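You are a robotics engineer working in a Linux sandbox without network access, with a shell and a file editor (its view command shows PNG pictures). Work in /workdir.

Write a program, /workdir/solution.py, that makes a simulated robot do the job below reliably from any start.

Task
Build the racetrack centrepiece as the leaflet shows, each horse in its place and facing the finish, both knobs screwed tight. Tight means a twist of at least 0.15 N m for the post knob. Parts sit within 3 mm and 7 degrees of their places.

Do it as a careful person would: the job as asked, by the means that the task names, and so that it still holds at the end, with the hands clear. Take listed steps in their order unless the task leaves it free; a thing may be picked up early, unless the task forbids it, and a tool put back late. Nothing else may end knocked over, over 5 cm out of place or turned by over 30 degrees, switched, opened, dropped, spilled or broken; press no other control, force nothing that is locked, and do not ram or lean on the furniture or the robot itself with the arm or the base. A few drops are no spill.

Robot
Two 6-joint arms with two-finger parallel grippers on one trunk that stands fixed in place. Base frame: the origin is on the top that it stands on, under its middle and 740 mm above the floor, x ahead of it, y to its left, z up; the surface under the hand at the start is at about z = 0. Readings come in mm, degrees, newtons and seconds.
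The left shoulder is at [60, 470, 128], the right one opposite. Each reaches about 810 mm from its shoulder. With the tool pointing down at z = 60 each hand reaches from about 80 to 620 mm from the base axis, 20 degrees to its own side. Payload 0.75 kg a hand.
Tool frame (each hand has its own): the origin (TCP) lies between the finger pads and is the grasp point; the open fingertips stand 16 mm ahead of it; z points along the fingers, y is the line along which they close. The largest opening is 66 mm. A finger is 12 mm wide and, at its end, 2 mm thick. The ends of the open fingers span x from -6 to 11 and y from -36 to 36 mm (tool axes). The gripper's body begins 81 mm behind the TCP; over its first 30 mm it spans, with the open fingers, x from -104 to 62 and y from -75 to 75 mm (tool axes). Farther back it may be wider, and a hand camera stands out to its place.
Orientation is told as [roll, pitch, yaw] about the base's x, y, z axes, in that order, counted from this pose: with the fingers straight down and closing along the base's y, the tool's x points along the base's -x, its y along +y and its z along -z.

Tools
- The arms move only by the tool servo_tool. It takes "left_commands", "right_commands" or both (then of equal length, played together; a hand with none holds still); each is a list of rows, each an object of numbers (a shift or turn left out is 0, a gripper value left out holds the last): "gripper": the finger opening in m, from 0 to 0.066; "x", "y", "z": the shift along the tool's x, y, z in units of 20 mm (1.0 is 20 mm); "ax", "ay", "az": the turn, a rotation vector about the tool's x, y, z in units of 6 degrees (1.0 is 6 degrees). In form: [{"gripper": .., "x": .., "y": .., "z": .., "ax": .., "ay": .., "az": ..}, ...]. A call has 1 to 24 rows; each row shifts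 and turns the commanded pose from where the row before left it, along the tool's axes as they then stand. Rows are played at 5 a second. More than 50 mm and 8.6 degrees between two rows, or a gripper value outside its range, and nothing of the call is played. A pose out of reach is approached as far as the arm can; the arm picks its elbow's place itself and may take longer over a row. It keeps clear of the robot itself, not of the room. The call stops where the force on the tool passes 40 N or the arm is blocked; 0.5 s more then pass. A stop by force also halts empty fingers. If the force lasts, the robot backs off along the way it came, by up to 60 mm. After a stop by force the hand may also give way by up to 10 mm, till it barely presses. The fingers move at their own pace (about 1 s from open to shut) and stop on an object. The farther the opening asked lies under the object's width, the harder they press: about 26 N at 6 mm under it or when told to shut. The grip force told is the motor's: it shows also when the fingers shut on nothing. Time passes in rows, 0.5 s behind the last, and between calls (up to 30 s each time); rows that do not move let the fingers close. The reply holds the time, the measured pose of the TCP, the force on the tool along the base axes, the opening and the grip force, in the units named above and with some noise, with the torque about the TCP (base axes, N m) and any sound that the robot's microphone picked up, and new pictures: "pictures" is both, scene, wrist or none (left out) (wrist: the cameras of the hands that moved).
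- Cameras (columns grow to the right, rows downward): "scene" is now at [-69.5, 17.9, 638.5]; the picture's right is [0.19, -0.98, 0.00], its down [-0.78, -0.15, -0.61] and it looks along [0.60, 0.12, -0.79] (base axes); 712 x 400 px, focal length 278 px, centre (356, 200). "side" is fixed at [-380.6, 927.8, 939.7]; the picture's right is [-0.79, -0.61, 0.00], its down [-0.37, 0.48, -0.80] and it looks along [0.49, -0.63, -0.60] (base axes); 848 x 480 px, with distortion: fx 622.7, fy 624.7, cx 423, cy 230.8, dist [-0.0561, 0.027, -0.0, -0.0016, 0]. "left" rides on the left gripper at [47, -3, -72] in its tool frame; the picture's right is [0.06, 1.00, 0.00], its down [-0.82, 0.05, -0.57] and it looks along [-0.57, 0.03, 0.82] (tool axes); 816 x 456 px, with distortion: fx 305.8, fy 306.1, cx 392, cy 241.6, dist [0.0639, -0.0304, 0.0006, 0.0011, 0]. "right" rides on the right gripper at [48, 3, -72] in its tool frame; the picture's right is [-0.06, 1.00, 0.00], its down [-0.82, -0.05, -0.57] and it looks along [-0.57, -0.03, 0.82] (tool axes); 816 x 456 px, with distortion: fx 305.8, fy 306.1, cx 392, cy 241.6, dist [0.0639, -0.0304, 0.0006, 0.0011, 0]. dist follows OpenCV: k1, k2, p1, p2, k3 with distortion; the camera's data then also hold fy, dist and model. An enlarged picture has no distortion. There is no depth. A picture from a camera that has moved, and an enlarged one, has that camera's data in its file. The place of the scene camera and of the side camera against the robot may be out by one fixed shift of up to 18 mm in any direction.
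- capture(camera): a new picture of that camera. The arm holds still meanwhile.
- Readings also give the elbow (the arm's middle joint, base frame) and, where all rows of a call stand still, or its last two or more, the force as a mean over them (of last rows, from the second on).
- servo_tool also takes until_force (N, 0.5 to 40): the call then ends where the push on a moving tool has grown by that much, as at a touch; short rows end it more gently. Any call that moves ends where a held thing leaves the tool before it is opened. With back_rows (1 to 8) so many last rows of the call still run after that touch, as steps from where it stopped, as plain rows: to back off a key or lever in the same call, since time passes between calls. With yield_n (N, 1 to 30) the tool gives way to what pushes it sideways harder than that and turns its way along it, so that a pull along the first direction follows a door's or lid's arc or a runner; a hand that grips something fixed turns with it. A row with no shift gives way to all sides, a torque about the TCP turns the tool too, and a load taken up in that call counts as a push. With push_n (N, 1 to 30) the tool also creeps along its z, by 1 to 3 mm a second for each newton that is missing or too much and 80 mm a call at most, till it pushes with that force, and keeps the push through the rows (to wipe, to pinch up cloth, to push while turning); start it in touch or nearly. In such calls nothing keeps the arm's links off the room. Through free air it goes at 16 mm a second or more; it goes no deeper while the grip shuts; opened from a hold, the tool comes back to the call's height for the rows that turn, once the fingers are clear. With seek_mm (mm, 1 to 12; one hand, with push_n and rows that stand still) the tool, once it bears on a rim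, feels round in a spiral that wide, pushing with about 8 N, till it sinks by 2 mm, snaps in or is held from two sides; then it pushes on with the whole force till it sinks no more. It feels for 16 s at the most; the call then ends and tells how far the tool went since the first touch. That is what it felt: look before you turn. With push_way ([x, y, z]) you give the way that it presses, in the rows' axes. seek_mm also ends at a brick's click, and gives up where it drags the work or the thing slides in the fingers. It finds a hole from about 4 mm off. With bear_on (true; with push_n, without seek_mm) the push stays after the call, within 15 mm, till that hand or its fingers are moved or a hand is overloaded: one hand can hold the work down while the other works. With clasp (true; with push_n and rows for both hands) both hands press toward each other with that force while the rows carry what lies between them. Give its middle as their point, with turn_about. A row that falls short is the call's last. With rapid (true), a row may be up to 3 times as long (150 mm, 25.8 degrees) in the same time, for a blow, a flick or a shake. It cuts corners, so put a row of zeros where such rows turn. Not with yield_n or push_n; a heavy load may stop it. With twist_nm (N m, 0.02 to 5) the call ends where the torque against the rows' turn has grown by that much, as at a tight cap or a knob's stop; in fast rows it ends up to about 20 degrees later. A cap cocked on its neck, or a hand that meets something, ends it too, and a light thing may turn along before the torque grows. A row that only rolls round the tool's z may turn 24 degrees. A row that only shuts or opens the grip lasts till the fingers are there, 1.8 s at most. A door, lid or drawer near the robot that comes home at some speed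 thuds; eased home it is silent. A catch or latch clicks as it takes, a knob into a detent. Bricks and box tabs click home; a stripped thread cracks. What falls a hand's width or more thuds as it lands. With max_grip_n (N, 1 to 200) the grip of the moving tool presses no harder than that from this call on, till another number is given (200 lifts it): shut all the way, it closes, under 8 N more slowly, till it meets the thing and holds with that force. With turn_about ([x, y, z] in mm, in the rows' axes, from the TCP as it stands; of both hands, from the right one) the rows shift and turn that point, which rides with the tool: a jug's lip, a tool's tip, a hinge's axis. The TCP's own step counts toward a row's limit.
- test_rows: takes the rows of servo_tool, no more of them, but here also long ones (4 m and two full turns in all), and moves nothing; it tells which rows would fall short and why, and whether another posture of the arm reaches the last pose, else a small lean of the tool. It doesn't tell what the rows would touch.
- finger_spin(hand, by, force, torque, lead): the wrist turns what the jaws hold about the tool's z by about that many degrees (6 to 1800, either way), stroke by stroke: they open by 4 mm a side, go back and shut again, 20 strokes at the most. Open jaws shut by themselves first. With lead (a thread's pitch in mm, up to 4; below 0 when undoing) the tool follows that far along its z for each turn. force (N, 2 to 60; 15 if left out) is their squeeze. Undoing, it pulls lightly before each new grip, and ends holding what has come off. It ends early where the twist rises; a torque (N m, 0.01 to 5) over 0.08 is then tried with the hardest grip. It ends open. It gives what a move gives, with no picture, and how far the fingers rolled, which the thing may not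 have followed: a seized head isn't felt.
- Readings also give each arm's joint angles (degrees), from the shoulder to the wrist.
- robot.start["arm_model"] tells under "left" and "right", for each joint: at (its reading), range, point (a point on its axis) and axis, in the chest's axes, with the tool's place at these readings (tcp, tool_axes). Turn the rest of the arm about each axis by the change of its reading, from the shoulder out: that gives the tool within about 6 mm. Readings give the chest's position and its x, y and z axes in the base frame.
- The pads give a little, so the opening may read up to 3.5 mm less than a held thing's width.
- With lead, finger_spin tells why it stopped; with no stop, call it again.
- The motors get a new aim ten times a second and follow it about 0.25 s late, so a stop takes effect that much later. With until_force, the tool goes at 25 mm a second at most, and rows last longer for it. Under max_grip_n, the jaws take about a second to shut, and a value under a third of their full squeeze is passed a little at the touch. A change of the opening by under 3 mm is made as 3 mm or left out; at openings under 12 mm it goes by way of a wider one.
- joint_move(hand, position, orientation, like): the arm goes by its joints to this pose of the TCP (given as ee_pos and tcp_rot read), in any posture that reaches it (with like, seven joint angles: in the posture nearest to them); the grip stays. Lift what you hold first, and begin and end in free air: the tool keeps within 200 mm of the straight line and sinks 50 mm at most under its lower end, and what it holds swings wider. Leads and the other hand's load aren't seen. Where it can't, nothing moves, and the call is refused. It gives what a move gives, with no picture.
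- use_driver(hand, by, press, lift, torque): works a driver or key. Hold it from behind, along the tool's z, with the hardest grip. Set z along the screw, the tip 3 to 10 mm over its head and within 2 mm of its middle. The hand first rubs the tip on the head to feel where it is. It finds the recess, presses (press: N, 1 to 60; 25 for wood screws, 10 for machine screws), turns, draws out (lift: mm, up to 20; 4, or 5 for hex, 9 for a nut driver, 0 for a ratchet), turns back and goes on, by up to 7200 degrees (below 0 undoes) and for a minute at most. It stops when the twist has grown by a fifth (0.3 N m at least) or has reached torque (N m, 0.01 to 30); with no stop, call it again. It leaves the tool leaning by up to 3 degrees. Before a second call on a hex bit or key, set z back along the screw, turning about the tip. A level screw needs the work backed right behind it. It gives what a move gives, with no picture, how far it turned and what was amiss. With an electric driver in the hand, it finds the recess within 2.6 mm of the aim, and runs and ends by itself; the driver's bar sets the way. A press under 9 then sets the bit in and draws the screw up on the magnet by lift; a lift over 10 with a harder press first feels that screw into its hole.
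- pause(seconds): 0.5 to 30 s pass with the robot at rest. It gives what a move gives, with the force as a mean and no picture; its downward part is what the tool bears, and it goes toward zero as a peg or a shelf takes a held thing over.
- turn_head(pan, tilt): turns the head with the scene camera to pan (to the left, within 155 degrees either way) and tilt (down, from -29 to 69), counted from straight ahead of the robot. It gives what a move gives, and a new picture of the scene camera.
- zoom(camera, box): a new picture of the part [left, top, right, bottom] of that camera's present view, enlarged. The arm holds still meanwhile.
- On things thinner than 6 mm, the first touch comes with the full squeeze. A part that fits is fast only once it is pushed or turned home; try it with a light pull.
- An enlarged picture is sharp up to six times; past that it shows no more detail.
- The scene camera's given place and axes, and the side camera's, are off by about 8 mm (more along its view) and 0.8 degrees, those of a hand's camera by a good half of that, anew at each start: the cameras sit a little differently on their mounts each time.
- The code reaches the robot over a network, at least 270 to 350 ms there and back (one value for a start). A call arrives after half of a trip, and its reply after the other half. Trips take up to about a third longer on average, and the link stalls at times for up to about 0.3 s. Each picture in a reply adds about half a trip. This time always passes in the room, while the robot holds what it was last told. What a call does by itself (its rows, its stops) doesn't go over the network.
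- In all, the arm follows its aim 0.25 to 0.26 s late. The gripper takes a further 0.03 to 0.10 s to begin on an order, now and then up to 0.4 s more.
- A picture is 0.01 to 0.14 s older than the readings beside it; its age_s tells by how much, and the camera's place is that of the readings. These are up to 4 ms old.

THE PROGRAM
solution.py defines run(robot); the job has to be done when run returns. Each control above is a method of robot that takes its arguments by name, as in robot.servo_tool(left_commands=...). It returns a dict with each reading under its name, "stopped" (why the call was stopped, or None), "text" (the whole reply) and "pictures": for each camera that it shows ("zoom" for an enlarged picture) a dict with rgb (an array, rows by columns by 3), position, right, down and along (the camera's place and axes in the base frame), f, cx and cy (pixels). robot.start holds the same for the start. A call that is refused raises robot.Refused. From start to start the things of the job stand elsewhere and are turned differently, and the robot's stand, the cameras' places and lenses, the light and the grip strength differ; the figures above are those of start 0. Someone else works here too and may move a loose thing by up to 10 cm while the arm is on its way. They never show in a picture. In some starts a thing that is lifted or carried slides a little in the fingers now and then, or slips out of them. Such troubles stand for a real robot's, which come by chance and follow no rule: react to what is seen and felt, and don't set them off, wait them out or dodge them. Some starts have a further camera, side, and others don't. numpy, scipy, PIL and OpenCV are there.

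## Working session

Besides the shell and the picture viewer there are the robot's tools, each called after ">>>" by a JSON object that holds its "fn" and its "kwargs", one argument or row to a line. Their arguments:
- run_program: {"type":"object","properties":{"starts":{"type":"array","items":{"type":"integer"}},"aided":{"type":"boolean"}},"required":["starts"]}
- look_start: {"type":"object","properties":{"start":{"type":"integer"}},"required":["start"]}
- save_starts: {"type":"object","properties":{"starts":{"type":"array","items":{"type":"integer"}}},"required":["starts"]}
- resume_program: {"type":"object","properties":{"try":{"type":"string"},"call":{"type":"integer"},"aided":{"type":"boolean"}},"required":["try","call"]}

Start 0 reads:
t: 0.0
left_ee_pos: [356.4, 351.3, 303.8]
left_tcp_rot: [0.3, 0.5, 0.0]
left_force: [-0.7, -0.4, -0.9]
left_torque: [-0.04, -0.03, -0.02]
left_gripper_width: 65.9
left_finger_force: 0.3
left_joint angles: [21.9, -5.6, 0.0, 81.9, -0.1, 104.4, 21.8]
left_elbow: [87.9, 459.0, 431.9]
right_ee_pos: [395.4, -469.3, 204.1]
right_tcp_rot: [-0.1, 0.6, 0.1]
right_force: [0.1, -0.2, 0.3]
right_torque: [-0.01, 0.05, 0.03]
right_gripper_width: 65.9
right_finger_force: 0.0
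right_joint angles: [0.2, -3.9, 0.0, 99.2, -0.1, 85.4, 0.1]
right_elbow: [99.0, -470.0, 431.0]
chest position: [0.0, -0.0, 128.0]
chest axes: [[1.0, 0.0, 0.0], [0.0, 1.0, 0.0], [0.0, 0.0, 1.0]]
head pan, tilt: [11.2, 52.3]
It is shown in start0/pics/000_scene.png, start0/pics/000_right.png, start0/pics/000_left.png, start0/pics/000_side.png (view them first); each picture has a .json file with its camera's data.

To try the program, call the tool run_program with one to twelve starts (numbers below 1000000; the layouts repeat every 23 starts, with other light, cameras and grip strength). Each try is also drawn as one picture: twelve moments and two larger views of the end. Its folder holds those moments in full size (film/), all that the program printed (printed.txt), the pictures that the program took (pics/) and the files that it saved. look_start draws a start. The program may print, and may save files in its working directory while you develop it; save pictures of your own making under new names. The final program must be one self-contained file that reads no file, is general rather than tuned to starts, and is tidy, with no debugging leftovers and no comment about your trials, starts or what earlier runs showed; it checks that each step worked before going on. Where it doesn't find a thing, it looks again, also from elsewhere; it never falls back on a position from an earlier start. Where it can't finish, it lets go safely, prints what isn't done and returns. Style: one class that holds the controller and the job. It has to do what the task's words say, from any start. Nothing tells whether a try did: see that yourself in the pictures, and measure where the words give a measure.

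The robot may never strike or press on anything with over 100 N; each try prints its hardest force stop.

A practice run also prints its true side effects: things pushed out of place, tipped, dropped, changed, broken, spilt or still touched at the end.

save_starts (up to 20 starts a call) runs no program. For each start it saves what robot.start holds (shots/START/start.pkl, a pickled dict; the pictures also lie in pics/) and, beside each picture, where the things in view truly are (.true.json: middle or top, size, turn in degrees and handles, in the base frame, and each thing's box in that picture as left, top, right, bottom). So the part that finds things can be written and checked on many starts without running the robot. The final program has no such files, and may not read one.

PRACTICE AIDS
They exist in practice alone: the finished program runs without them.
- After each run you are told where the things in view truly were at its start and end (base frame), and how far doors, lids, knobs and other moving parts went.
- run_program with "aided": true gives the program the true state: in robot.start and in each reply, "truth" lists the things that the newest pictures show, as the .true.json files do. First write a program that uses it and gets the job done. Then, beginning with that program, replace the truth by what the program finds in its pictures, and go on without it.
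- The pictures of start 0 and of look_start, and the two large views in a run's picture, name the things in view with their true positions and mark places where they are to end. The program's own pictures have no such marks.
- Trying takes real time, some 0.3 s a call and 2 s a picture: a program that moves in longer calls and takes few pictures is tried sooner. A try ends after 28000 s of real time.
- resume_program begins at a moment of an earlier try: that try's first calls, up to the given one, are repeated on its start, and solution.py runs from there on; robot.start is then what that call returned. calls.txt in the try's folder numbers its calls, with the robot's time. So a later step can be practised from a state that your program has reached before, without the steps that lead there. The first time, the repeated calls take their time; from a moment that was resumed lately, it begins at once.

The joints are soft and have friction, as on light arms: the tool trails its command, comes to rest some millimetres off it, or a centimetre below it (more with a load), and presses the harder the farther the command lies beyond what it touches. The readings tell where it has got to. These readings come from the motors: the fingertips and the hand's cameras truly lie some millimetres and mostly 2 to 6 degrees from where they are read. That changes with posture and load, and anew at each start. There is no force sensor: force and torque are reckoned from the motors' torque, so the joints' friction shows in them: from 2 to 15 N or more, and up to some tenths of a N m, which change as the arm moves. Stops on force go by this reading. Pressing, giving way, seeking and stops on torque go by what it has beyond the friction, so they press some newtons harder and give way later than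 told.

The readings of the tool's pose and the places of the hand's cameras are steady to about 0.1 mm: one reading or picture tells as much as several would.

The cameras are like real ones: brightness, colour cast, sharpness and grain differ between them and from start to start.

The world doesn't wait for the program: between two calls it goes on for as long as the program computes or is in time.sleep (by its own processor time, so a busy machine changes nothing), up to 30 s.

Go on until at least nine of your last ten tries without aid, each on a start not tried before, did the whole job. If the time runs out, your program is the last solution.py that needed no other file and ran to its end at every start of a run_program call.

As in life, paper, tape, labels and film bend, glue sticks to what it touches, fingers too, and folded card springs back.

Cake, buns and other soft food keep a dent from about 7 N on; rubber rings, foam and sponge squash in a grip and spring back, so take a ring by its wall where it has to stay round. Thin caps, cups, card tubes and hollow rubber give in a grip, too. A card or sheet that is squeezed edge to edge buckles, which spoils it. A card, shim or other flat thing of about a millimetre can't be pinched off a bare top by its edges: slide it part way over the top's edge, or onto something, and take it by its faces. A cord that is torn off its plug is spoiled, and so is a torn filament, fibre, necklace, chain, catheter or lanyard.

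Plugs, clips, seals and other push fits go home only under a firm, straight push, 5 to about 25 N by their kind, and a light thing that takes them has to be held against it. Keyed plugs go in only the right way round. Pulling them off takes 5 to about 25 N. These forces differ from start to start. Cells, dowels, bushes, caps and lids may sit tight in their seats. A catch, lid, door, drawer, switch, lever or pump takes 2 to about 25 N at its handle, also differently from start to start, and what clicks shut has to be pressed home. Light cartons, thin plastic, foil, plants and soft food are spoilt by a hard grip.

```bash
cd /workdir; ls -laR . | head -50; cat start0/pics/*.json; nproc; free -g; python3 -V; python3 -c "import cv2, numpy, scipy; print(cv2.__version__, numpy.__version__, scipy.__version__)"; pip list 2>/dev/null
```

```text
.:
total 16
drwxr-xr-x  4 agent agent 4096 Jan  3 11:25 .
drwxr-xr-x 22 root  root  4096 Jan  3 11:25 ..
drwxr-xr-x  2 agent agent 4096 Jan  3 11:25 pics
drwxr-xr-x  3 agent agent 4096 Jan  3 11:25 start0

./pics:
total 8
drwxr-xr-x 2 agent agent 4096 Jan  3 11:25 .
drwxr-xr-x 4 agent agent 4096 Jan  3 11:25 ..

./start0:
total 12
drwxr-xr-x 3 agent agent 4096 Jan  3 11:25 .
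drwxr-xr-x 4 agent agent 4096 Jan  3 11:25 ..
drwxr-xr-x 2 agent agent 4096 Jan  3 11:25 pics

./start0/pics:
total 2176
drwxr-xr-x 2 agent agent   4096 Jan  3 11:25 .
drwxr-xr-x 3 agent agent   4096 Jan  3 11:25 ..
-rw-r--r-- 1 agent agent    272 Jan  1  1970 000_left.json
-rw-r--r-- 1 agent agent 517647 Jan  1  1970 000_left.png
-rw-r--r-- 1 agent agent    276 Jan  1  1970 000_right.json
-rw-r--r-- 1 agent agent 516946 Jan  1  1970 000_right.png
-rw-r--r-- 1 agent agent    193 Jan  1  1970 000_scene.json
-rw-r--r-- 1 agent agent 458356 Jan  1  1970 000_scene.png
-rw-r--r-- 1 agent agent    273 Jan  1  1970 000_side.json
-rw-r--r-- 1 agent agent 701543 Jan  1  1970 000_side.png
{"position": [309.8, 348.4, 375.2], "right": [-0.0599, 0.9982, 0.0069], "down": [0.8222, 0.0454, 0.5674], "along": [0.566, 0.0396, -0.8235], "f": 305.8, "cx": 392.0, "cy": 241.6, "fy": 306.1, "dist": [0.0639, -0.0304, 0.0006, 0.0011, 0], "model": "radial", "age_s": 0.069}{"position": [348.9, -466.9, 276.0], "right": [0.0577, 0.9983, -0.0023], "down": [0.8232, -0.0463, 0.5659], "along": [0.5648, -0.0345, -0.8245], "f": 305.8, "cx": 392.0, "cy": 241.6, "fy": 306.1, "dist": [0.0639, -0.0304, 0.0006, 0.0011, 0], "model": "radial", "age_s": 0.071}{"position": [-69.5, 17.9, 638.5], "right": [0.1942, -0.981, 0.0], "down": [-0.7761, -0.1537, -0.6116], "along": [0.5999, 0.1188, -0.7912], "f": 277.7, "cx": 356.0, "cy": 200.0, "age_s": 0.076}{"position": [-380.6, 927.8, 939.7], "right": [-0.7906, -0.6123, 0.0], "down": [-0.3689, 0.4763, -0.7982], "along": [0.4887, -0.6311, -0.6024], "f": 622.7, "cx": 423.0, "cy": 230.8, "fy": 624.7, "dist": [-0.0561, 0.027, -0.0, -0.0016, 0], "model": "radial", "age_s": 0.079}2
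               total        used        free      shared  buff/cache   available
Mem:               3           0           3           0           0           3
Swap:              0           0           0
Python 3.13.15
4.12.0 2.3.5 1.16.1
```

View /workdir/start0/pics/000_scene.png

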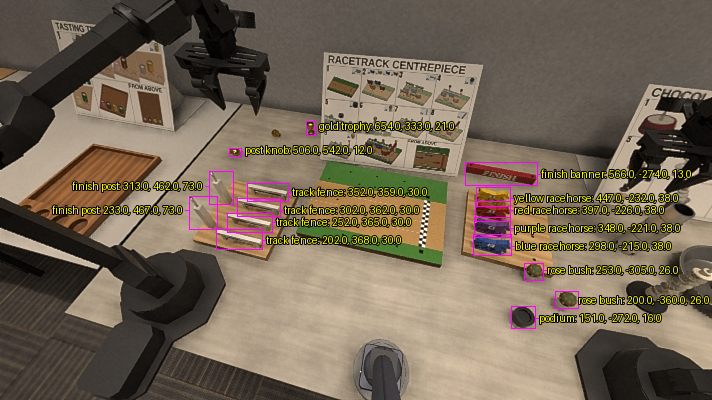

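View /workdir/start0/pics/000_right.png

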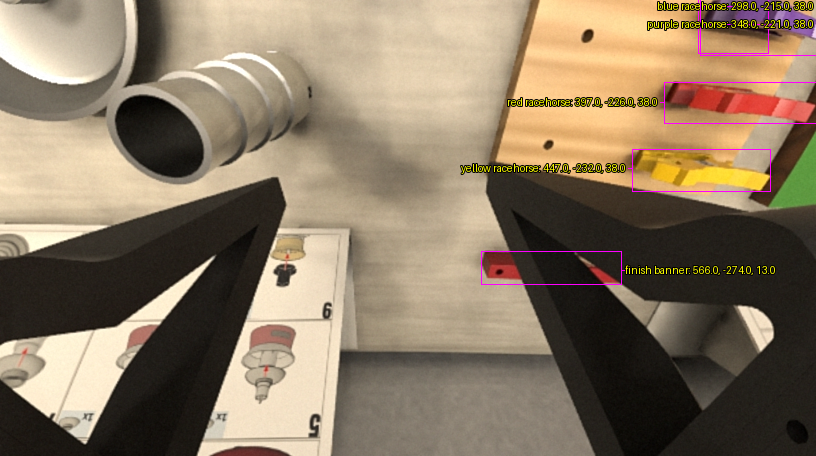

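View /workdir/start0/pics/000_left.png

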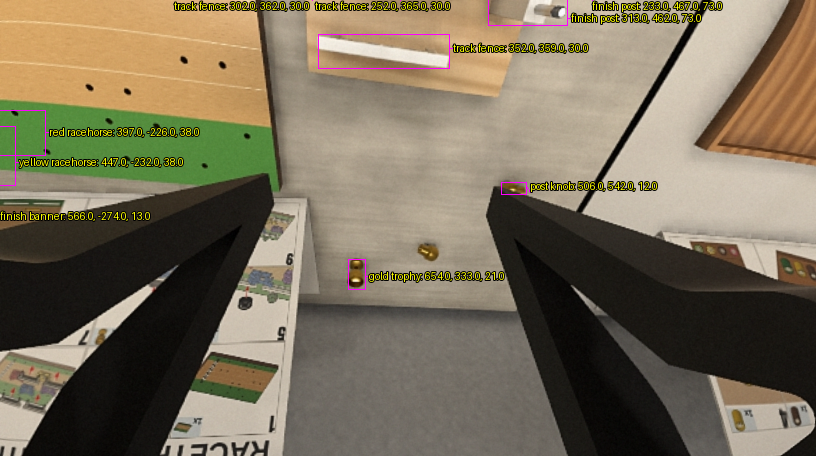

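View /workdir/start0/pics/000_side.png

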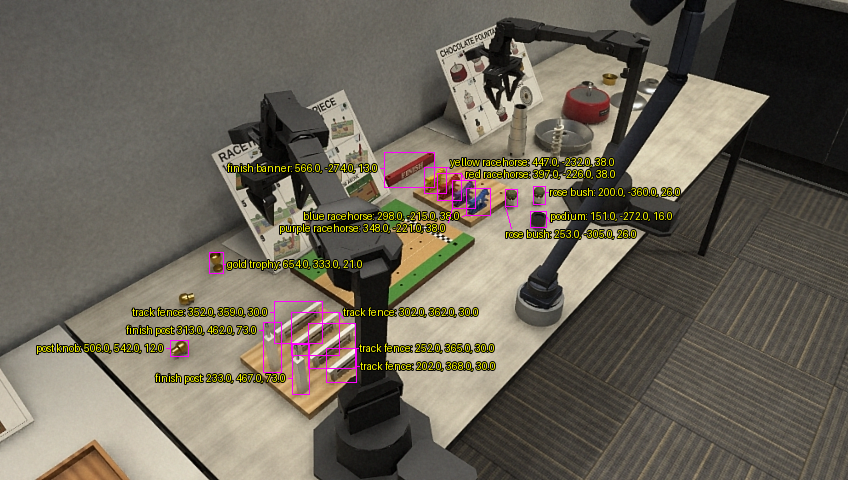

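>>> {"fn": "save_starts", "kwargs": {
  "starts": [0,1,2,3,4,5,6,7,8,9,10,11]
}}

```text
shots/0: start.pkl, pics/000_scene.true.json, pics/000_right.true.json, pics/000_left.true.json, pics/000_side.true.json
shots/1: start.pkl, pics/000_scene.true.json, pics/000_right.true.json, pics/000_left.true.json, pics/000_side.true.json
shots/2: start.pkl, pics/000_scene.true.json, pics/000_right.true.json, pics/000_left.true.json, pics/000_side.true.json
shots/3: start.pkl, pics/000_scene.true.json, pics/000_right.true.json, pics/000_left.true.json, pics/000_side.true.json
shots/4: start.pkl, pics/000_scene.true.json, pics/000_right.true.json, pics/000_left.true.json, pics/000_side.true.json
shots/5: start.pkl, pics/000_scene.true.json, pics/000_right.true.json, pics/000_left.true.json, pics/000_side.true.json
shots/6: start.pkl, pics/000_scene.true.json, pics/000_right.true.json, pics/000_left.true.json, pics/000_side.true.json
shots/7: start.pkl, pics/000_scene.true.json, pics/000_right.true.json, pics/000_left.true.json, pics/000_side.true.json
shots/8: start.pkl, pics/000_scene.true.json, pics/000_right.true.json, pics/000_left.true.json, pics/000_side.true.json
shots/9: start.pkl, pics/000_scene.true.json, pics/000_right.true.json, pics/000_left.true.json, pics/000_side.true.json
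shots/10: start.pkl, pics/000_scene.true.json, pics/000_right.true.json, pics/000_left.true.json, pics/000_side.true.json
shots/11: start.pkl, pics/000_scene.true.json, pics/000_right.true.json, pics/000_left.true.json, pics/000_side.true.json
```

```bash
cd /workdir; cat > solution.py <<'EOF'
import numpy as np, pickle
from PIL import Image
def run(robot):
    s=robot.start
    for k,v in s.items():
        if k!='pictures': print(k, v)
    print(dir(robot))
    r=robot.zoom(camera='scene', box=[315,45,490,180])
    print({k:v for k,v in r.items() if k!='pictures'})
    print({k:v for k,v in r['pictures']['zoom'].items() if k!='rgb'}, r['pictures']['zoom']['rgb'].shape)
    for box in ([320,70,410,125],[395,75,485,130],[318,105,408,160],[392,110,482,165],[315,130,405,180],[390,130,480,180]):
        robot.zoom(camera='scene', box=box)
    robot.zoom(camera='scene', box=[290,160,460,275])
    robot.zoom(camera='scene', box=[180,160,310,265])
    robot.zoom(camera='scene', box=[450,155,590,335])
    robot.zoom(camera='scene', box=[220,110,330,170])
EOF
```

```text
(no output)
```

>>> {"fn": "run_program", "kwargs": {
  "starts": [0],
  "aided": true
}}

```text
start 0: the program ran to its end; ended at 6 s after 11 calls; force stops 0; side effects: none; picture: runs/002_start0/film.png
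truly, at the start (base frame, mm): track fence middle [202.0, 368.0, 30.0], turned -93.0 degrees; track fence middle [252.0, 365.0, 30.0], turned -93.0 degrees; track fence middle [302.0, 362.0, 30.0], turned -93.0 degrees; track fence middle [352.0, 359.0, 30.0], turned -93.0 degrees; red racehorse middle [397.0, -226.0, 38.0], turned -96.0 degrees; blue racehorse middle [298.0, -215.0, 38.0], turned -96.0 degrees; yellow racehorse middle [447.0, -232.0, 38.0], turned -96.0 degrees; purple racehorse middle [348.0, -221.0, 38.0], turned -96.0 degrees; finish post middle [233.0, 467.0, 73.0], turned -93.0 degrees; finish post middle [313.0, 462.0, 73.0], turned -93.0 degrees; finish banner middle [566.0, -274.0, 13.0], turned 85.0 degrees; rose bush middle [253.0, -305.0, 26.0], turned -115.0 degrees; rose bush middle [200.0, -360.0, 26.0], turned -3.0 degrees; podium middle [151.0, -272.0, 16.0], turned -160.0 degrees; gold trophy middle [654.0, 333.0, 21.0], turned 103.0 degrees; post knob middle [506.0, 542.0, 12.0], turned 87.0 degrees
truly, at the end (base frame, mm): track fence middle [202.0, 368.0, 30.0], turned -93.0 degrees; track fence middle [252.0, 365.0, 30.0], turned -93.0 degrees; track fence middle [302.0, 362.0, 30.0], turned -93.0 degrees; track fence middle [352.0, 359.0, 30.0], turned -93.0 degrees; red racehorse middle [397.0, -226.0, 38.0], turned -96.0 degrees; blue racehorse middle [298.0, -215.0, 38.0], turned -96.0 degrees; yellow racehorse middle [447.0, -232.0, 38.0], turned -96.0 degrees; purple racehorse middle [348.0, -221.0, 38.0], turned -96.0 degrees; finish post middle [233.0, 467.0, 73.0], turned -93.0 degrees; finish post middle [313.0, 462.0, 73.0], turned -93.0 degrees; finish banner middle [566.0, -274.0, 13.0], turned 85.0 degrees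; rose bush middle [253.0, -305.0, 26.0], turned -115.0 degrees; rose bush middle [200.0, -360.0, 26.0], turned -3.0 degrees; podium middle [151.0, -272.0, 16.0], turned -160.0 degrees; gold trophy middle [654.0, 333.0, 21.0], turned 103.0 degrees; post knob middle [506.0, 542.0, 12.0], turned 87.0 degrees
 cx and cy of its own': '', 'truth': [{'name': 'track fence', 'centre': [202.0, 368.0, 30.0], 'size': [116.0, 10.0, 45.0], 'yaw': -93.0, 'tilt': 0, 'foot_top_z': [7.0, 52.0]}, {'name': 'track fence', 'centre': [252.0, 365.0, 30.0], 'size': [116.0, 10.0, 45.0], 'yaw': -93.0, 'tilt': 0, 'foot_top_z': [7.0, 52.0]}, {'name': 'track fence', 'centre': [302.0, 362.0, 30.0], 'size': [116.0, 10.0, 45.0], 'yaw': -93.0, 'tilt': 0, 'foot_top_z': [7.0, 52.0]}, {'name': 'track fence', 'centre': [352.0, 359.0, 30.0], 'size': [116.0, 10.0, 45.0], 'yaw': -93.0, 'tilt': 0, 'foot_top_z': [7.0, 52.0]}, {'name': 'red racehorse', 'centre': [397.0, -226.0, 38.0], 'size': [76.0, 14.0, 62.0], 'yaw': -96.0, 'tilt': 0, 'foot_top_z': [7.0, 69.0]}, {'name': 'blue racehorse', 'centre': [298.0, -215.0, 38.0], 'size': [76.0, 14.0, 62.0], 'yaw': -96.0, 'tilt': 0, 'foot_top_z': [7.0, 69.0]}, {'name': 'yellow racehorse', 'centre': [447.0, -232.0, 38.0], 'size': [76.0, 14.0, 62.0], 'yaw': -96.0, 'tilt': 0, 'foot_top_z': [7.0, 69.0]}, {'name': 'purple racehorse', 'centre': [348.0, -221.0, 38.0], 'size': [76.0, 14.0, 62.0], 'yaw': -96.0, 'tilt': 0, 'foot_top_z': [7.0, 69.0]}, {'name': 'finish post', 'centre': [233.0, 467.0, 73.0], 'size': [16.0, 16.0, 131.0], 'yaw': -93.0, 'tilt': 0, 'foot_top_z': [7.0, 138.0]}, {'name': 'finish post', 'centre': [313.0, 462.0, 73.0], 'size': [16.0, 16.0, 131.0], 'yaw': -93.0, 'tilt': 0, 'foot_top_z': [7.0, 138.0]}, {'name': 'finish banner', 'centre': [566.0, -274.0, 13.0],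 'size': [192.0, 18.0, 26.0], 'yaw': 85.0, 'tilt': 0, 'foot_top_z': [0.0, 26.0]}, {'name': 'rose bush', 'centre': [253.0, -305.0, 26.0], 'size': [29.0, 29.0, 51.0], 'yaw': -115.0, 'tilt': 0, 'foot_top_z': [0.0, 51.0]}, {'name': 'rose bush', 'centre': [200.0, -360.0, 26.0], 'size': [29.0, 29.0, 51.0], 'yaw': -3.0, 'tilt': 0, 'foot_top_z': [0.0, 51.0]}, {'name': 'podium', 'centre': [151.0, -272.0, 16.0], 'size': [38.0, 38.0, 31.0], 'yaw': -160.0, 'tilt': 0, 'foot_top_z': [0.0, 31.0]}, {'name': 'gold trophy', 'centre': [654.0, 333.0, 21.0], 'size': [26.0, 26.0, 42.0], 'yaw': 103.0, 'tilt': 0, 'foot_top_z': [0.0, 42.0]}, {'name': 'post knob', 'centre': [506.0, 542.0, 12.0], 'size': [25.0, 25.0, 31.0], 'yaw': 87.0, 'tilt': 87, 'foot_top_z': [-1.0, 25.0]}]}
{'position': array([-69.5,  17.9, 638.5]), 'right': array([ 0.1942, -0.981 ,  0.    ]), 'down': array([-0.7761, -0.1537, -0.6116]), 'along': array([ 0.5999,  0.1188, -0.7912]), 'f': 822.9, 'cx': 218.2, 'cy': 459.3, 'age_s': 0.085} (400, 712, 3)
```

```bash
cd /workdir; ls -R runs shots/0; cat runs/002_start0/printed.txt | cut -c1-1500; cat runs/002_start0/calls.txt; cat shots/0/pics/000_scene.true.json
```

```text
runs:
002_start0

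runs/002_start0:
calls.txt
film
film.png
pics
printed.txt
solution.py

runs/002_start0/film:
00_0s.png
01_0s.png
02_0s.png
03_5s.png
04_5s.png
05_5s.png
06_5s.png
07_5s.png
08_5s.png
09_6s.png
10_6s.png
11_6s.png

runs/002_start0/pics:
000_left.json
000_left.png
000_right.json
000_right.png
000_scene.json
000_scene.png
000_side.json
000_side.png
001_zoom.json
001_zoom.png
002_zoom.json
002_zoom.png
003_zoom.json
003_zoom.png
004_zoom.json
004_zoom.png
005_zoom.json
005_zoom.png
006_zoom.json
006_zoom.png
007_zoom.json
007_zoom.png
008_zoom.json
008_zoom.png
009_zoom.json
009_zoom.png
010_zoom.json
010_zoom.png
011_zoom.json
011_zoom.png

shots/0:
pics
start.pkl

shots/0/pics:
000_left.json
000_left.png
000_left.true.json
000_right.json
000_right.png
000_right.true.json
000_scene.json
000_scene.png
000_scene.true.json
000_side.json
000_side.png
000_side.true.json
stopped None
text t: 0.0
left_ee_pos: [356.4, 351.3, 303.8]
left_tcp_rot: [0.3, 0.5, 0.0]
left_force: [-0.7, -0.4, -0.9]
left_torque: [-0.04, -0.03, -0.02]
left_gripper_width: 65.9
left_finger_force: 0.3
left_joint angles: [21.9, -5.6, 0.0, 81.9, -0.1, 104.4, 21.8]
left_elbow: [87.9, 459.0, 431.9]
right_ee_pos: [395.4, -469.3, 204.1]
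right_tcp_rot: [-0.1, 0.6, 0.1]
right_force: [0.1, -0.2, 0.3]
right_torque: [-0.01, 0.05, 0.03]
right_gripper_width: 65.9
right_finger_force: 0.0
right_joint angles: [0.2, -3.9, 0.0, 99.2, -0.1, 85.4, 0.1]
right_elbow: [99.0, -470.0, 431.0]
chest position: [0.0, -0.0, 128.0]
chest axes: [[1.0, 0.0, 0.0], [0.0, 1.0, 0.0], [0.0, 0.0, 1.0]]
head pan, tilt: [11.2, 52.3]
t 0.0
left_ee_pos [356.4, 351.3, 303.8]
left_tcp_rot [0.3, 0.5, 0.0]
left_force [-0.7, -0.4, -0.9]
left_torque [-0.04, -0.03, -0.02]
left_gripper_width 65.9
left_finger_force 0.3
left_joint angles [21.9, -5.6, 0.0, 81.9, -0.1, 104.4, 21.8]
left_elbow [87.9, 459.0, 431.9]
right_ee_pos [395.4, -469.3, 204.1]
right_tcp_rot [-0.1, 0.6, 0.1]
right_force [0.1, -0.2, 0.3]
right_torque [-0.01, 0.05, 0.03]
right_gripper_width 65.9
right_finger_force 0.0
right_joint angles [0.2, -3.9, 0.0, 99.2, -0.1, 85.4, 0.1]
right_elbow [99.0, -470.0, 431.0]
chest position [0.0, -0.0, 128.0]
chest axes [[1.0, 0.0, 0.0], [0.0, 1.0, 0.0], [0.0, 0.0, 1.0]]
head pan, tilt [11.2, 52.3]
truth [{'name': 'track fence', 'centre': [202.0, 368.0, 30.0], 'size': [116.0, 10.0, 45.0], 'yaw': -93.0, 'tilt': 0, 'foot_top_z': [7.0, 52.0]}, {'name': 'track fence', 'centre': [252.0, 365.0, 30.0], 'size': [116.0, 10.0, 45.0], 'yaw': -93.0, 'tilt': 0, 'foot_top_z': [7.0, 52.0]}, {'name': 'track fence', 'centre': [302.0, 362.0, 30.0], 'size': [116.0, 10.0, 45.0], 'yaw': -93.0, 'tilt': 0, 'foot_top_z': [7.0, 52.0]}, {'name': 'track fence', 'centre': [352.0, 359.0, 30.0], 'size': [116.0, 10.0, 45.0], 'yaw': -93.0, 'tilt': 0, 'foot_top_z': [7.0, 52.0]}, {'name': 'red racehorse', 'centre': [397.0, -226.0, 38.0], 'size': [76.0, 14.0, 62.0], 'yaw': -96.0, 'tilt': 0, 'foot_top_z': [7.0, 69.0]}, {'name': 'blue racehorse', 'centre': [298.0, -215.0, 38.0], 'size':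 [76.0, 14.0, 62.0], 'yaw': -96.0, 'tilt': 0, 'foot_top_z': [7.0, 69.0]}, {'name': 'yellow racehorse', 'centre': [447.0, -232.0, 38.0], 'size': [76.0, 14.0, 62.0], 'yaw': -96.0, 'tilt': 0, 'foot_top_z': [7.0, 69.0]}, {'name': 'purple racehorse', 'centre': [348.0, -221.0, 38.0], 'size': [76.0, 14.0, 62.0], 'yaw': -96.0, 'tilt': 0, 'foot_top_z': [7.0, 69.0]}, {'name': 'finish post', 'centre': [233.0, 467.0, 73.0], 'size': [16.0, 16.0, 131.0], 'yaw': -93.0, 'tilt': 0, 'foot_top_z': [7.0, 138.0]}, {'name': 'finish post', 'centre': [313.0, 462.0, 73.0], 'size': [16.0, 16.0, 131.0], 'yaw': -93.0, 'tilt': 0, 'foot_top_z': [7.0, 138.0]}, {'name': 'finish banner', 'centre': [566.0, -274.0, 13.0], 'size': [192.0, 18.0, 26.0], 'yaw': 8
arm_model {'left': {'at': [21.89, -5.6, 0.0, 81.89, -0.08, 104.38, 21.8], 'range': [[-175.0, 175.0], [-104.0, 70.0], [0.0, 0.0], [2.0, 178.0], [-175.0, 175.0], [-105.0, 126.0], [-175.0, 175.0]], 'point': [[60.0, 470.0, -48.0], [60.0, 470.0, 0.0], [60.0, 470.0, 0.0], [87.8, 458.8, 304.4], [268.1, 386.4, 351.8], [358.3, 350.2, 375.5], [357.2, 350.8, 270.8]], 'axis': [[0.0, 0.0, -1.0], [0.3728, 0.9279, 0.0], [0.0, 0.0, 0.0], [0.3728, 0.9279, 0.0], [-0.9015, 0.3622, -0.237], [0.3725, 0.928, 0.0013], [0.0103, -0.0055, 0.9999]], 'slides': [False, False, False, False, False, False, False], 'tcp': [356.3, 351.3, 175.8], 'tool_axes': [[-1.0, 0.0004, 0.0095], [0.0004, 1.0, 0.0055], [-0.0095, 0.0055, -0.9999]]}, 'right': {'at': [0.2, -3.94, 0.0, 99.22, -0.14, 85.39, 0.07], 'range': [[-175.0, 175.0], [-104.0, 70.0], [0.0, 0.0], [2.0, 178.0], [-175.0, 175.0], [-105.0, 126.0], [-175.0, 175.0]], 'point': [[60.0, -470.0, -48.0], [60.0, -470.0, 0.0], [60.0, -470.0, 0.0], [98.8, -469.9, 303.4], [298.0, -469.2, 285.0], [397.5, -468.8, 275.8], [396.3, -469.1, 171.1]], 'axis':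 [[0.0, 0.0, 1.0], [-0.0036, 1.0, 0.0], [0.0, 0.0, 0.0], [-0.0036, 1.0, 0.0], [0.9957, 0.0035, -0.0921], [-0.0038, 1.0, -0.0025], [-0.0118, -0.0025, -0.9999]], 'slides': [False, False, False, False, False, False, False], 'tcp': [395.3, -469.3, 76.1], 'tool_axes': [[-0.9999, -0.0018, 0.011], [-0.0018, 1.0, -0.0025], [-0.011, -0.0025, -0.9999]]}}
['Refused', '__class__', '__copy__', '__deepcopy__', '__delattr__', '__dict__', '__dir__', '__doc__', '__eq__', '__firstlineno__', '__format__', '__ge__', '__getattr__', '__getattribute__', '__getstate__', '__gt__', '__hash__', '__init__', '__init_subclass__', '__le__', '__lt__', '__module__', '__ne__', '__new__', '__reduce__', '__reduce_ex__', '__repr__', '__setattr__', '__sizeof__', '__static_attributes__', '__str__', '__subclasshook__', '__weakref__', '_answer', '_n', 'start']
{'stopped': None, 'text': '2.96 times; it has an f, cx and cy of its own', '2.96 times; it has an f, cx and cy of its own': '', 'truth': [{'name': 'track fence', 'centre': [202.0, 368.0, 30.0], 'size': [116.0, 10.0, 45.0], 'yaw': -93.0, 'tilt': 0, 'foot_top_z': [7.0, 52.0]}, {'name': 'track fence', 'centre': [252.0, 365.0, 30.0], 'size': [116.0, 10.0, 45.0], 'yaw': -93.0, 'tilt': 0, 'foot_top_z': [7.0, 52.0]}, {'name': 'track fence', 'centre': [302.0, 362.0, 30.0], 'size': [116.0, 10.0, 45.0], 'yaw': -93.0, 'tilt': 0, 'foot_top_z': [7.0, 52.0]}, {'name': 'track fence', 'centre': [352.0, 359.0, 30.0], 'size': [116.0, 10.0, 45.0], 'yaw': -93.0, 'tilt': 0, 'foot_top_z': [7.0, 52.0]}, {'name': 'red racehorse', 'centre': [397.0, -226.0, 38.0], 'size': [76.0, 14.0, 62.0], 'yaw': -96.0, 'tilt': 0, 'foot_top_z': [7.0, 69.0]}, {'name': 'blue racehorse', 'centre': [298.0, -215.0, 38.0], 'size': [76.0, 14.0, 62.0], 'yaw': -96.0, 'tilt': 0, 'foot_top_z': [7.0, 69.0]},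 {'name': 'yellow racehorse', 'centre': [447.0, -232.0, 38.0], 'size': [76.0, 14.0, 62.0], 'yaw': -96.0, 'tilt': 0, 'foot_top_z': [7.0, 69.0]}, {'name': 'purple racehorse', 'centre': [348.0, -221.0, 38.0], 'size': [76.0, 14.0, 62.0], 'yaw': -96.0, 'tilt': 0, 'foot_top_z': [7.0, 69.0]}, {'name': 'finish post', 'centre': [233.0, 467.0, 73.0], 'size': [16.0, 16.0, 131.0], 'yaw': -93.0, 'tilt': 0, 'foot_top_z': [7.0, 138.0]}, {'name': 'finish post', 'centre': [313.0, 462.0, 73.0], 'size': [16.0, 16.0, 131.0], 'yaw': -93.0, 'tilt
{'position': array([-69.5,  17.9, 638.5]), 'right': array([ 0.1942, -0.981 ,  0.    ]), 'down': array([-0.7761, -0.1537, -0.6116]), 'along': array([ 0.5999,  0.1188, -0.7912]), 'f': 822.9, 'cx': 218.2, 'cy': 459.3, 'age_s': 0.085} (400, 712, 3)
1 0.2 s zoom
2 0.7 s zoom
3 1.2 s zoom
4 1.7 s zoom
5 2.2 s zoom
6 2.7 s zoom
7 3.2 s zoom
8 3.8 s zoom
9 4.2 s zoom
10 4.8 s zoom
11 5.2 s zoom
{"time_s": 0.0, "things": [{"name": "track fence", "centre": [202.0, 368.0, 30.0], "size": [116.0, 10.0, 45.0], "yaw": -93.0, "tilt": 0, "foot_top_z": [7.0, 52.0], "box": [216, 229, 262, 249]}, {"name": "track fence", "centre": [252.0, 365.0, 30.0], "size": [116.0, 10.0, 45.0], "yaw": -93.0, "tilt": 0, "foot_top_z": [7.0, 52.0], "box": [227, 213, 272, 232]}, {"name": "track fence", "centre": [302.0, 362.0, 30.0], "size": [116.0, 10.0, 45.0], "yaw": -93.0, "tilt": 0, "foot_top_z": [7.0, 52.0], "box": [237, 198, 280, 216]}, {"name": "track fence", "centre": [352.0, 359.0, 30.0], "size": [116.0, 10.0, 45.0], "yaw": -93.0, "tilt": 0, "foot_top_z": [7.0, 52.0], "box": [247, 183, 288, 201]}, {"name": "red racehorse", "centre": [397.0, -226.0, 38.0], "size": [76.0, 14.0, 62.0], "yaw": -96.0, "tilt": 0, "foot_top_z": [7.0, 69.0], "box": [475, 201, 510, 221]}, {"name": "blue racehorse",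 "centre": [298.0, -215.0, 38.0], "size": [76.0, 14.0, 62.0], "yaw": -96.0, "tilt": 0, "foot_top_z": [7.0, 69.0], "box": [473, 234, 511, 255]}, {"name": "yellow racehorse", "centre": [447.0, -232.0, 38.0], "size": [76.0, 14.0, 62.0], "yaw": -96.0, "tilt": 0, "foot_top_z": [7.0, 69.0], "box": [476, 187, 510, 206]}, {"name": "purple racehorse", "centre": [348.0, -221.0, 38.0], "size": [76.0, 14.0, 62.0], "yaw": -96.0, "tilt": 0, "foot_top_z": [7.0, 69.0], "box": [474, 217, 510, 237]}, {"name": "finish post", "centre": [233.0, 467.0, 73.0], "size": [16.0, 16.0, 131.0], "yaw": -93.0, "tilt": 0, "foot_top_z": [7.0, 138.0], "box": [189, 196, 217, 229]}, {"name": "finish post", "centre": [313.0, 462.0, 73.0], "size": [16.0, 16.0, 131.0], "yaw": -93.0, "tilt": 0, "foot_top_z": [7.0, 138.0], "box": [209, 171, 233, 204]}, {"name": "finish banner", "centre": [566.0, -274.0, 13.0], "size": [192.0, 18.0, 26.0], "yaw": 85.0, "tilt": 0, "foot_top_z": [0.0, 26.0], "box": [465, 162, 537, 185]}, {"name": "rose bush", "centre": [253.0, -305.0, 26.0], "size": [29.0, 29.0, 51.0], "yaw": -115.0, "tilt": 0, "foot_top_z": [0.0, 51.0], "box": [524, 263, 543, 280]}, {"name": "rose bush", "centre": [200.0, -360.0, 26.0], "size": [29.0, 29.0, 51.0], "yaw": -3.0, "tilt": 0, "foot_top_z": [0.0, 51.0], "box": [555, 291, 578, 308]}, {"name": "podium", "centre": [151.0, -272.0, 16.0], "size": [38.0, 38.0, 31.0], "yaw": -160.0, "tilt": 0, "foot_top_z": [0.0, 31.0], "box": [511, 306, 535, 328]}, {"name": "gold trophy", "centre": [654.0, 333.0, 21.0], "size": [26.0, 26.0, 42.0], "yaw": 103.0, "tilt": 0, "foot_top_z": [0.0, 42.0], "box": [306, 121, 315, 135]}, {"name": "post knob", "centre": [506.0, 542.0, 12.0], "size": [25.0, 25.0, 31.0], "yaw": 87.0, "tilt": 87, "foot_top_z": [-1.0, 25.0], "box": [229, 148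, 241, 156]}]}
```

View /workdir/runs/002_start0/pics/001_zoom.png

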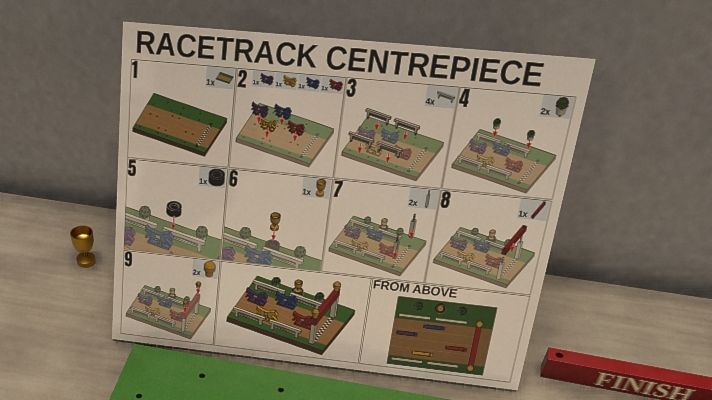

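View /workdir/runs/002_start0/pics/002_zoom.png

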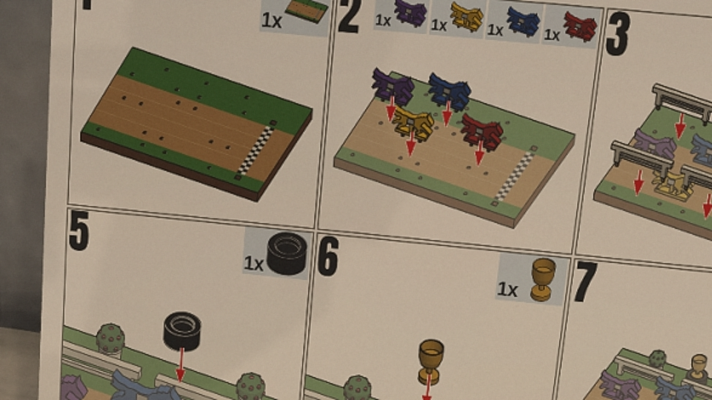

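View /workdir/runs/002_start0/film.png

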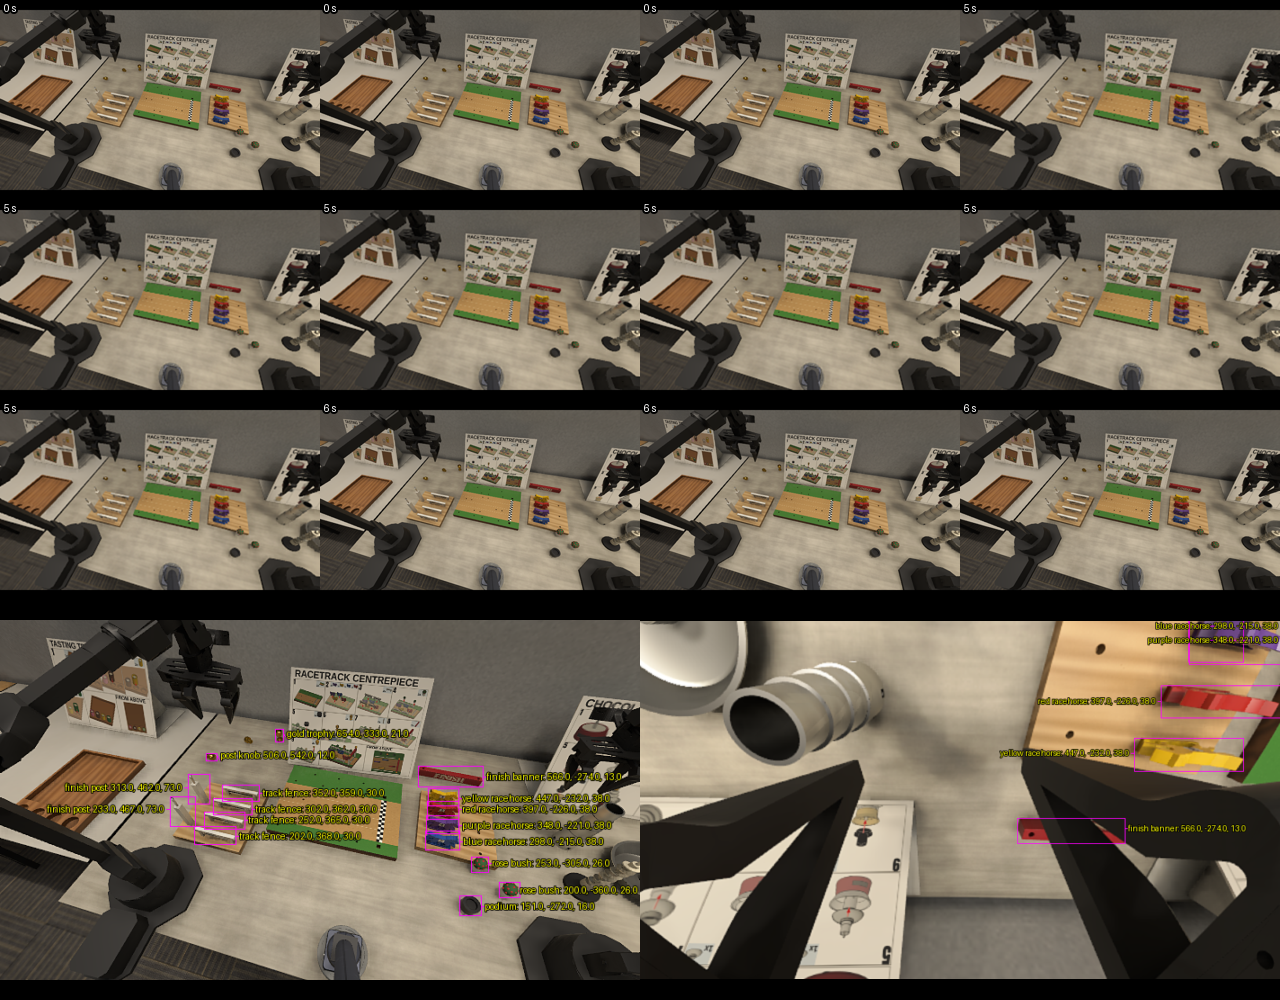

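```bash
cd /workdir; mkdir -p tmp; cat > mont.py <<'EOF'
import sys, cv2, numpy as np
def mont(files, out, cols=2, scale=1.0, labels=True):
    ims=[cv2.imread(f) if isinstance(f,str) else f for f in files]
    ims=[cv2.resize(i,None,fx=scale,fy=scale,interpolation=cv2.INTER_AREA if scale<1 else cv2.INTER_CUBIC) if scale!=1 else i for i in ims]
    h=max(i.shape[0] for i in ims); w=max(i.shape[1] for i in ims)
    rows=(len(ims)+cols-1)//cols
    M=np.zeros((rows*h,cols*w,3),np.uint8)
    for k,i in enumerate(ims):
        i=i.copy()
        if labels and isinstance(files[k],str): cv2.putText(i,'/'.join(files[k].split('/')[-3:]).replace('pics/','')[-34:],(4,14),0,0.45,(0,255,255),1)
        M[k//cols*h:k//cols*h+i.shape[0],k%cols*w:k%cols*w+i.shape[1]]=i
    cv2.imwrite(out,M)
if __name__=='__main__':
    mont(sys.argv[4:],sys.argv[1],int(sys.argv[2]),float(sys.argv[3]))
EOF
P=runs/002_start0/pics; python3 mont.py tmp/a.png 2 1 $P/003_zoom.png $P/004_zoom.png $P/005_zoom.png $P/006_zoom.png $P/007_zoom.png $P/008_zoom.png;  python3 mont.py tmp/b.png 2 1 $P/009_zoom.png $P/010_zoom.png $P/011_zoom.png; python3 mont.py tmp/c.png 2 1 shots/{1,2,3,4,5,6}/pics/000_scene.png; python3 mont.py tmp/d.png 2 1 shots/{7,8,9,10,11}/pics/000_scene.png
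```

```text
(no output)
```

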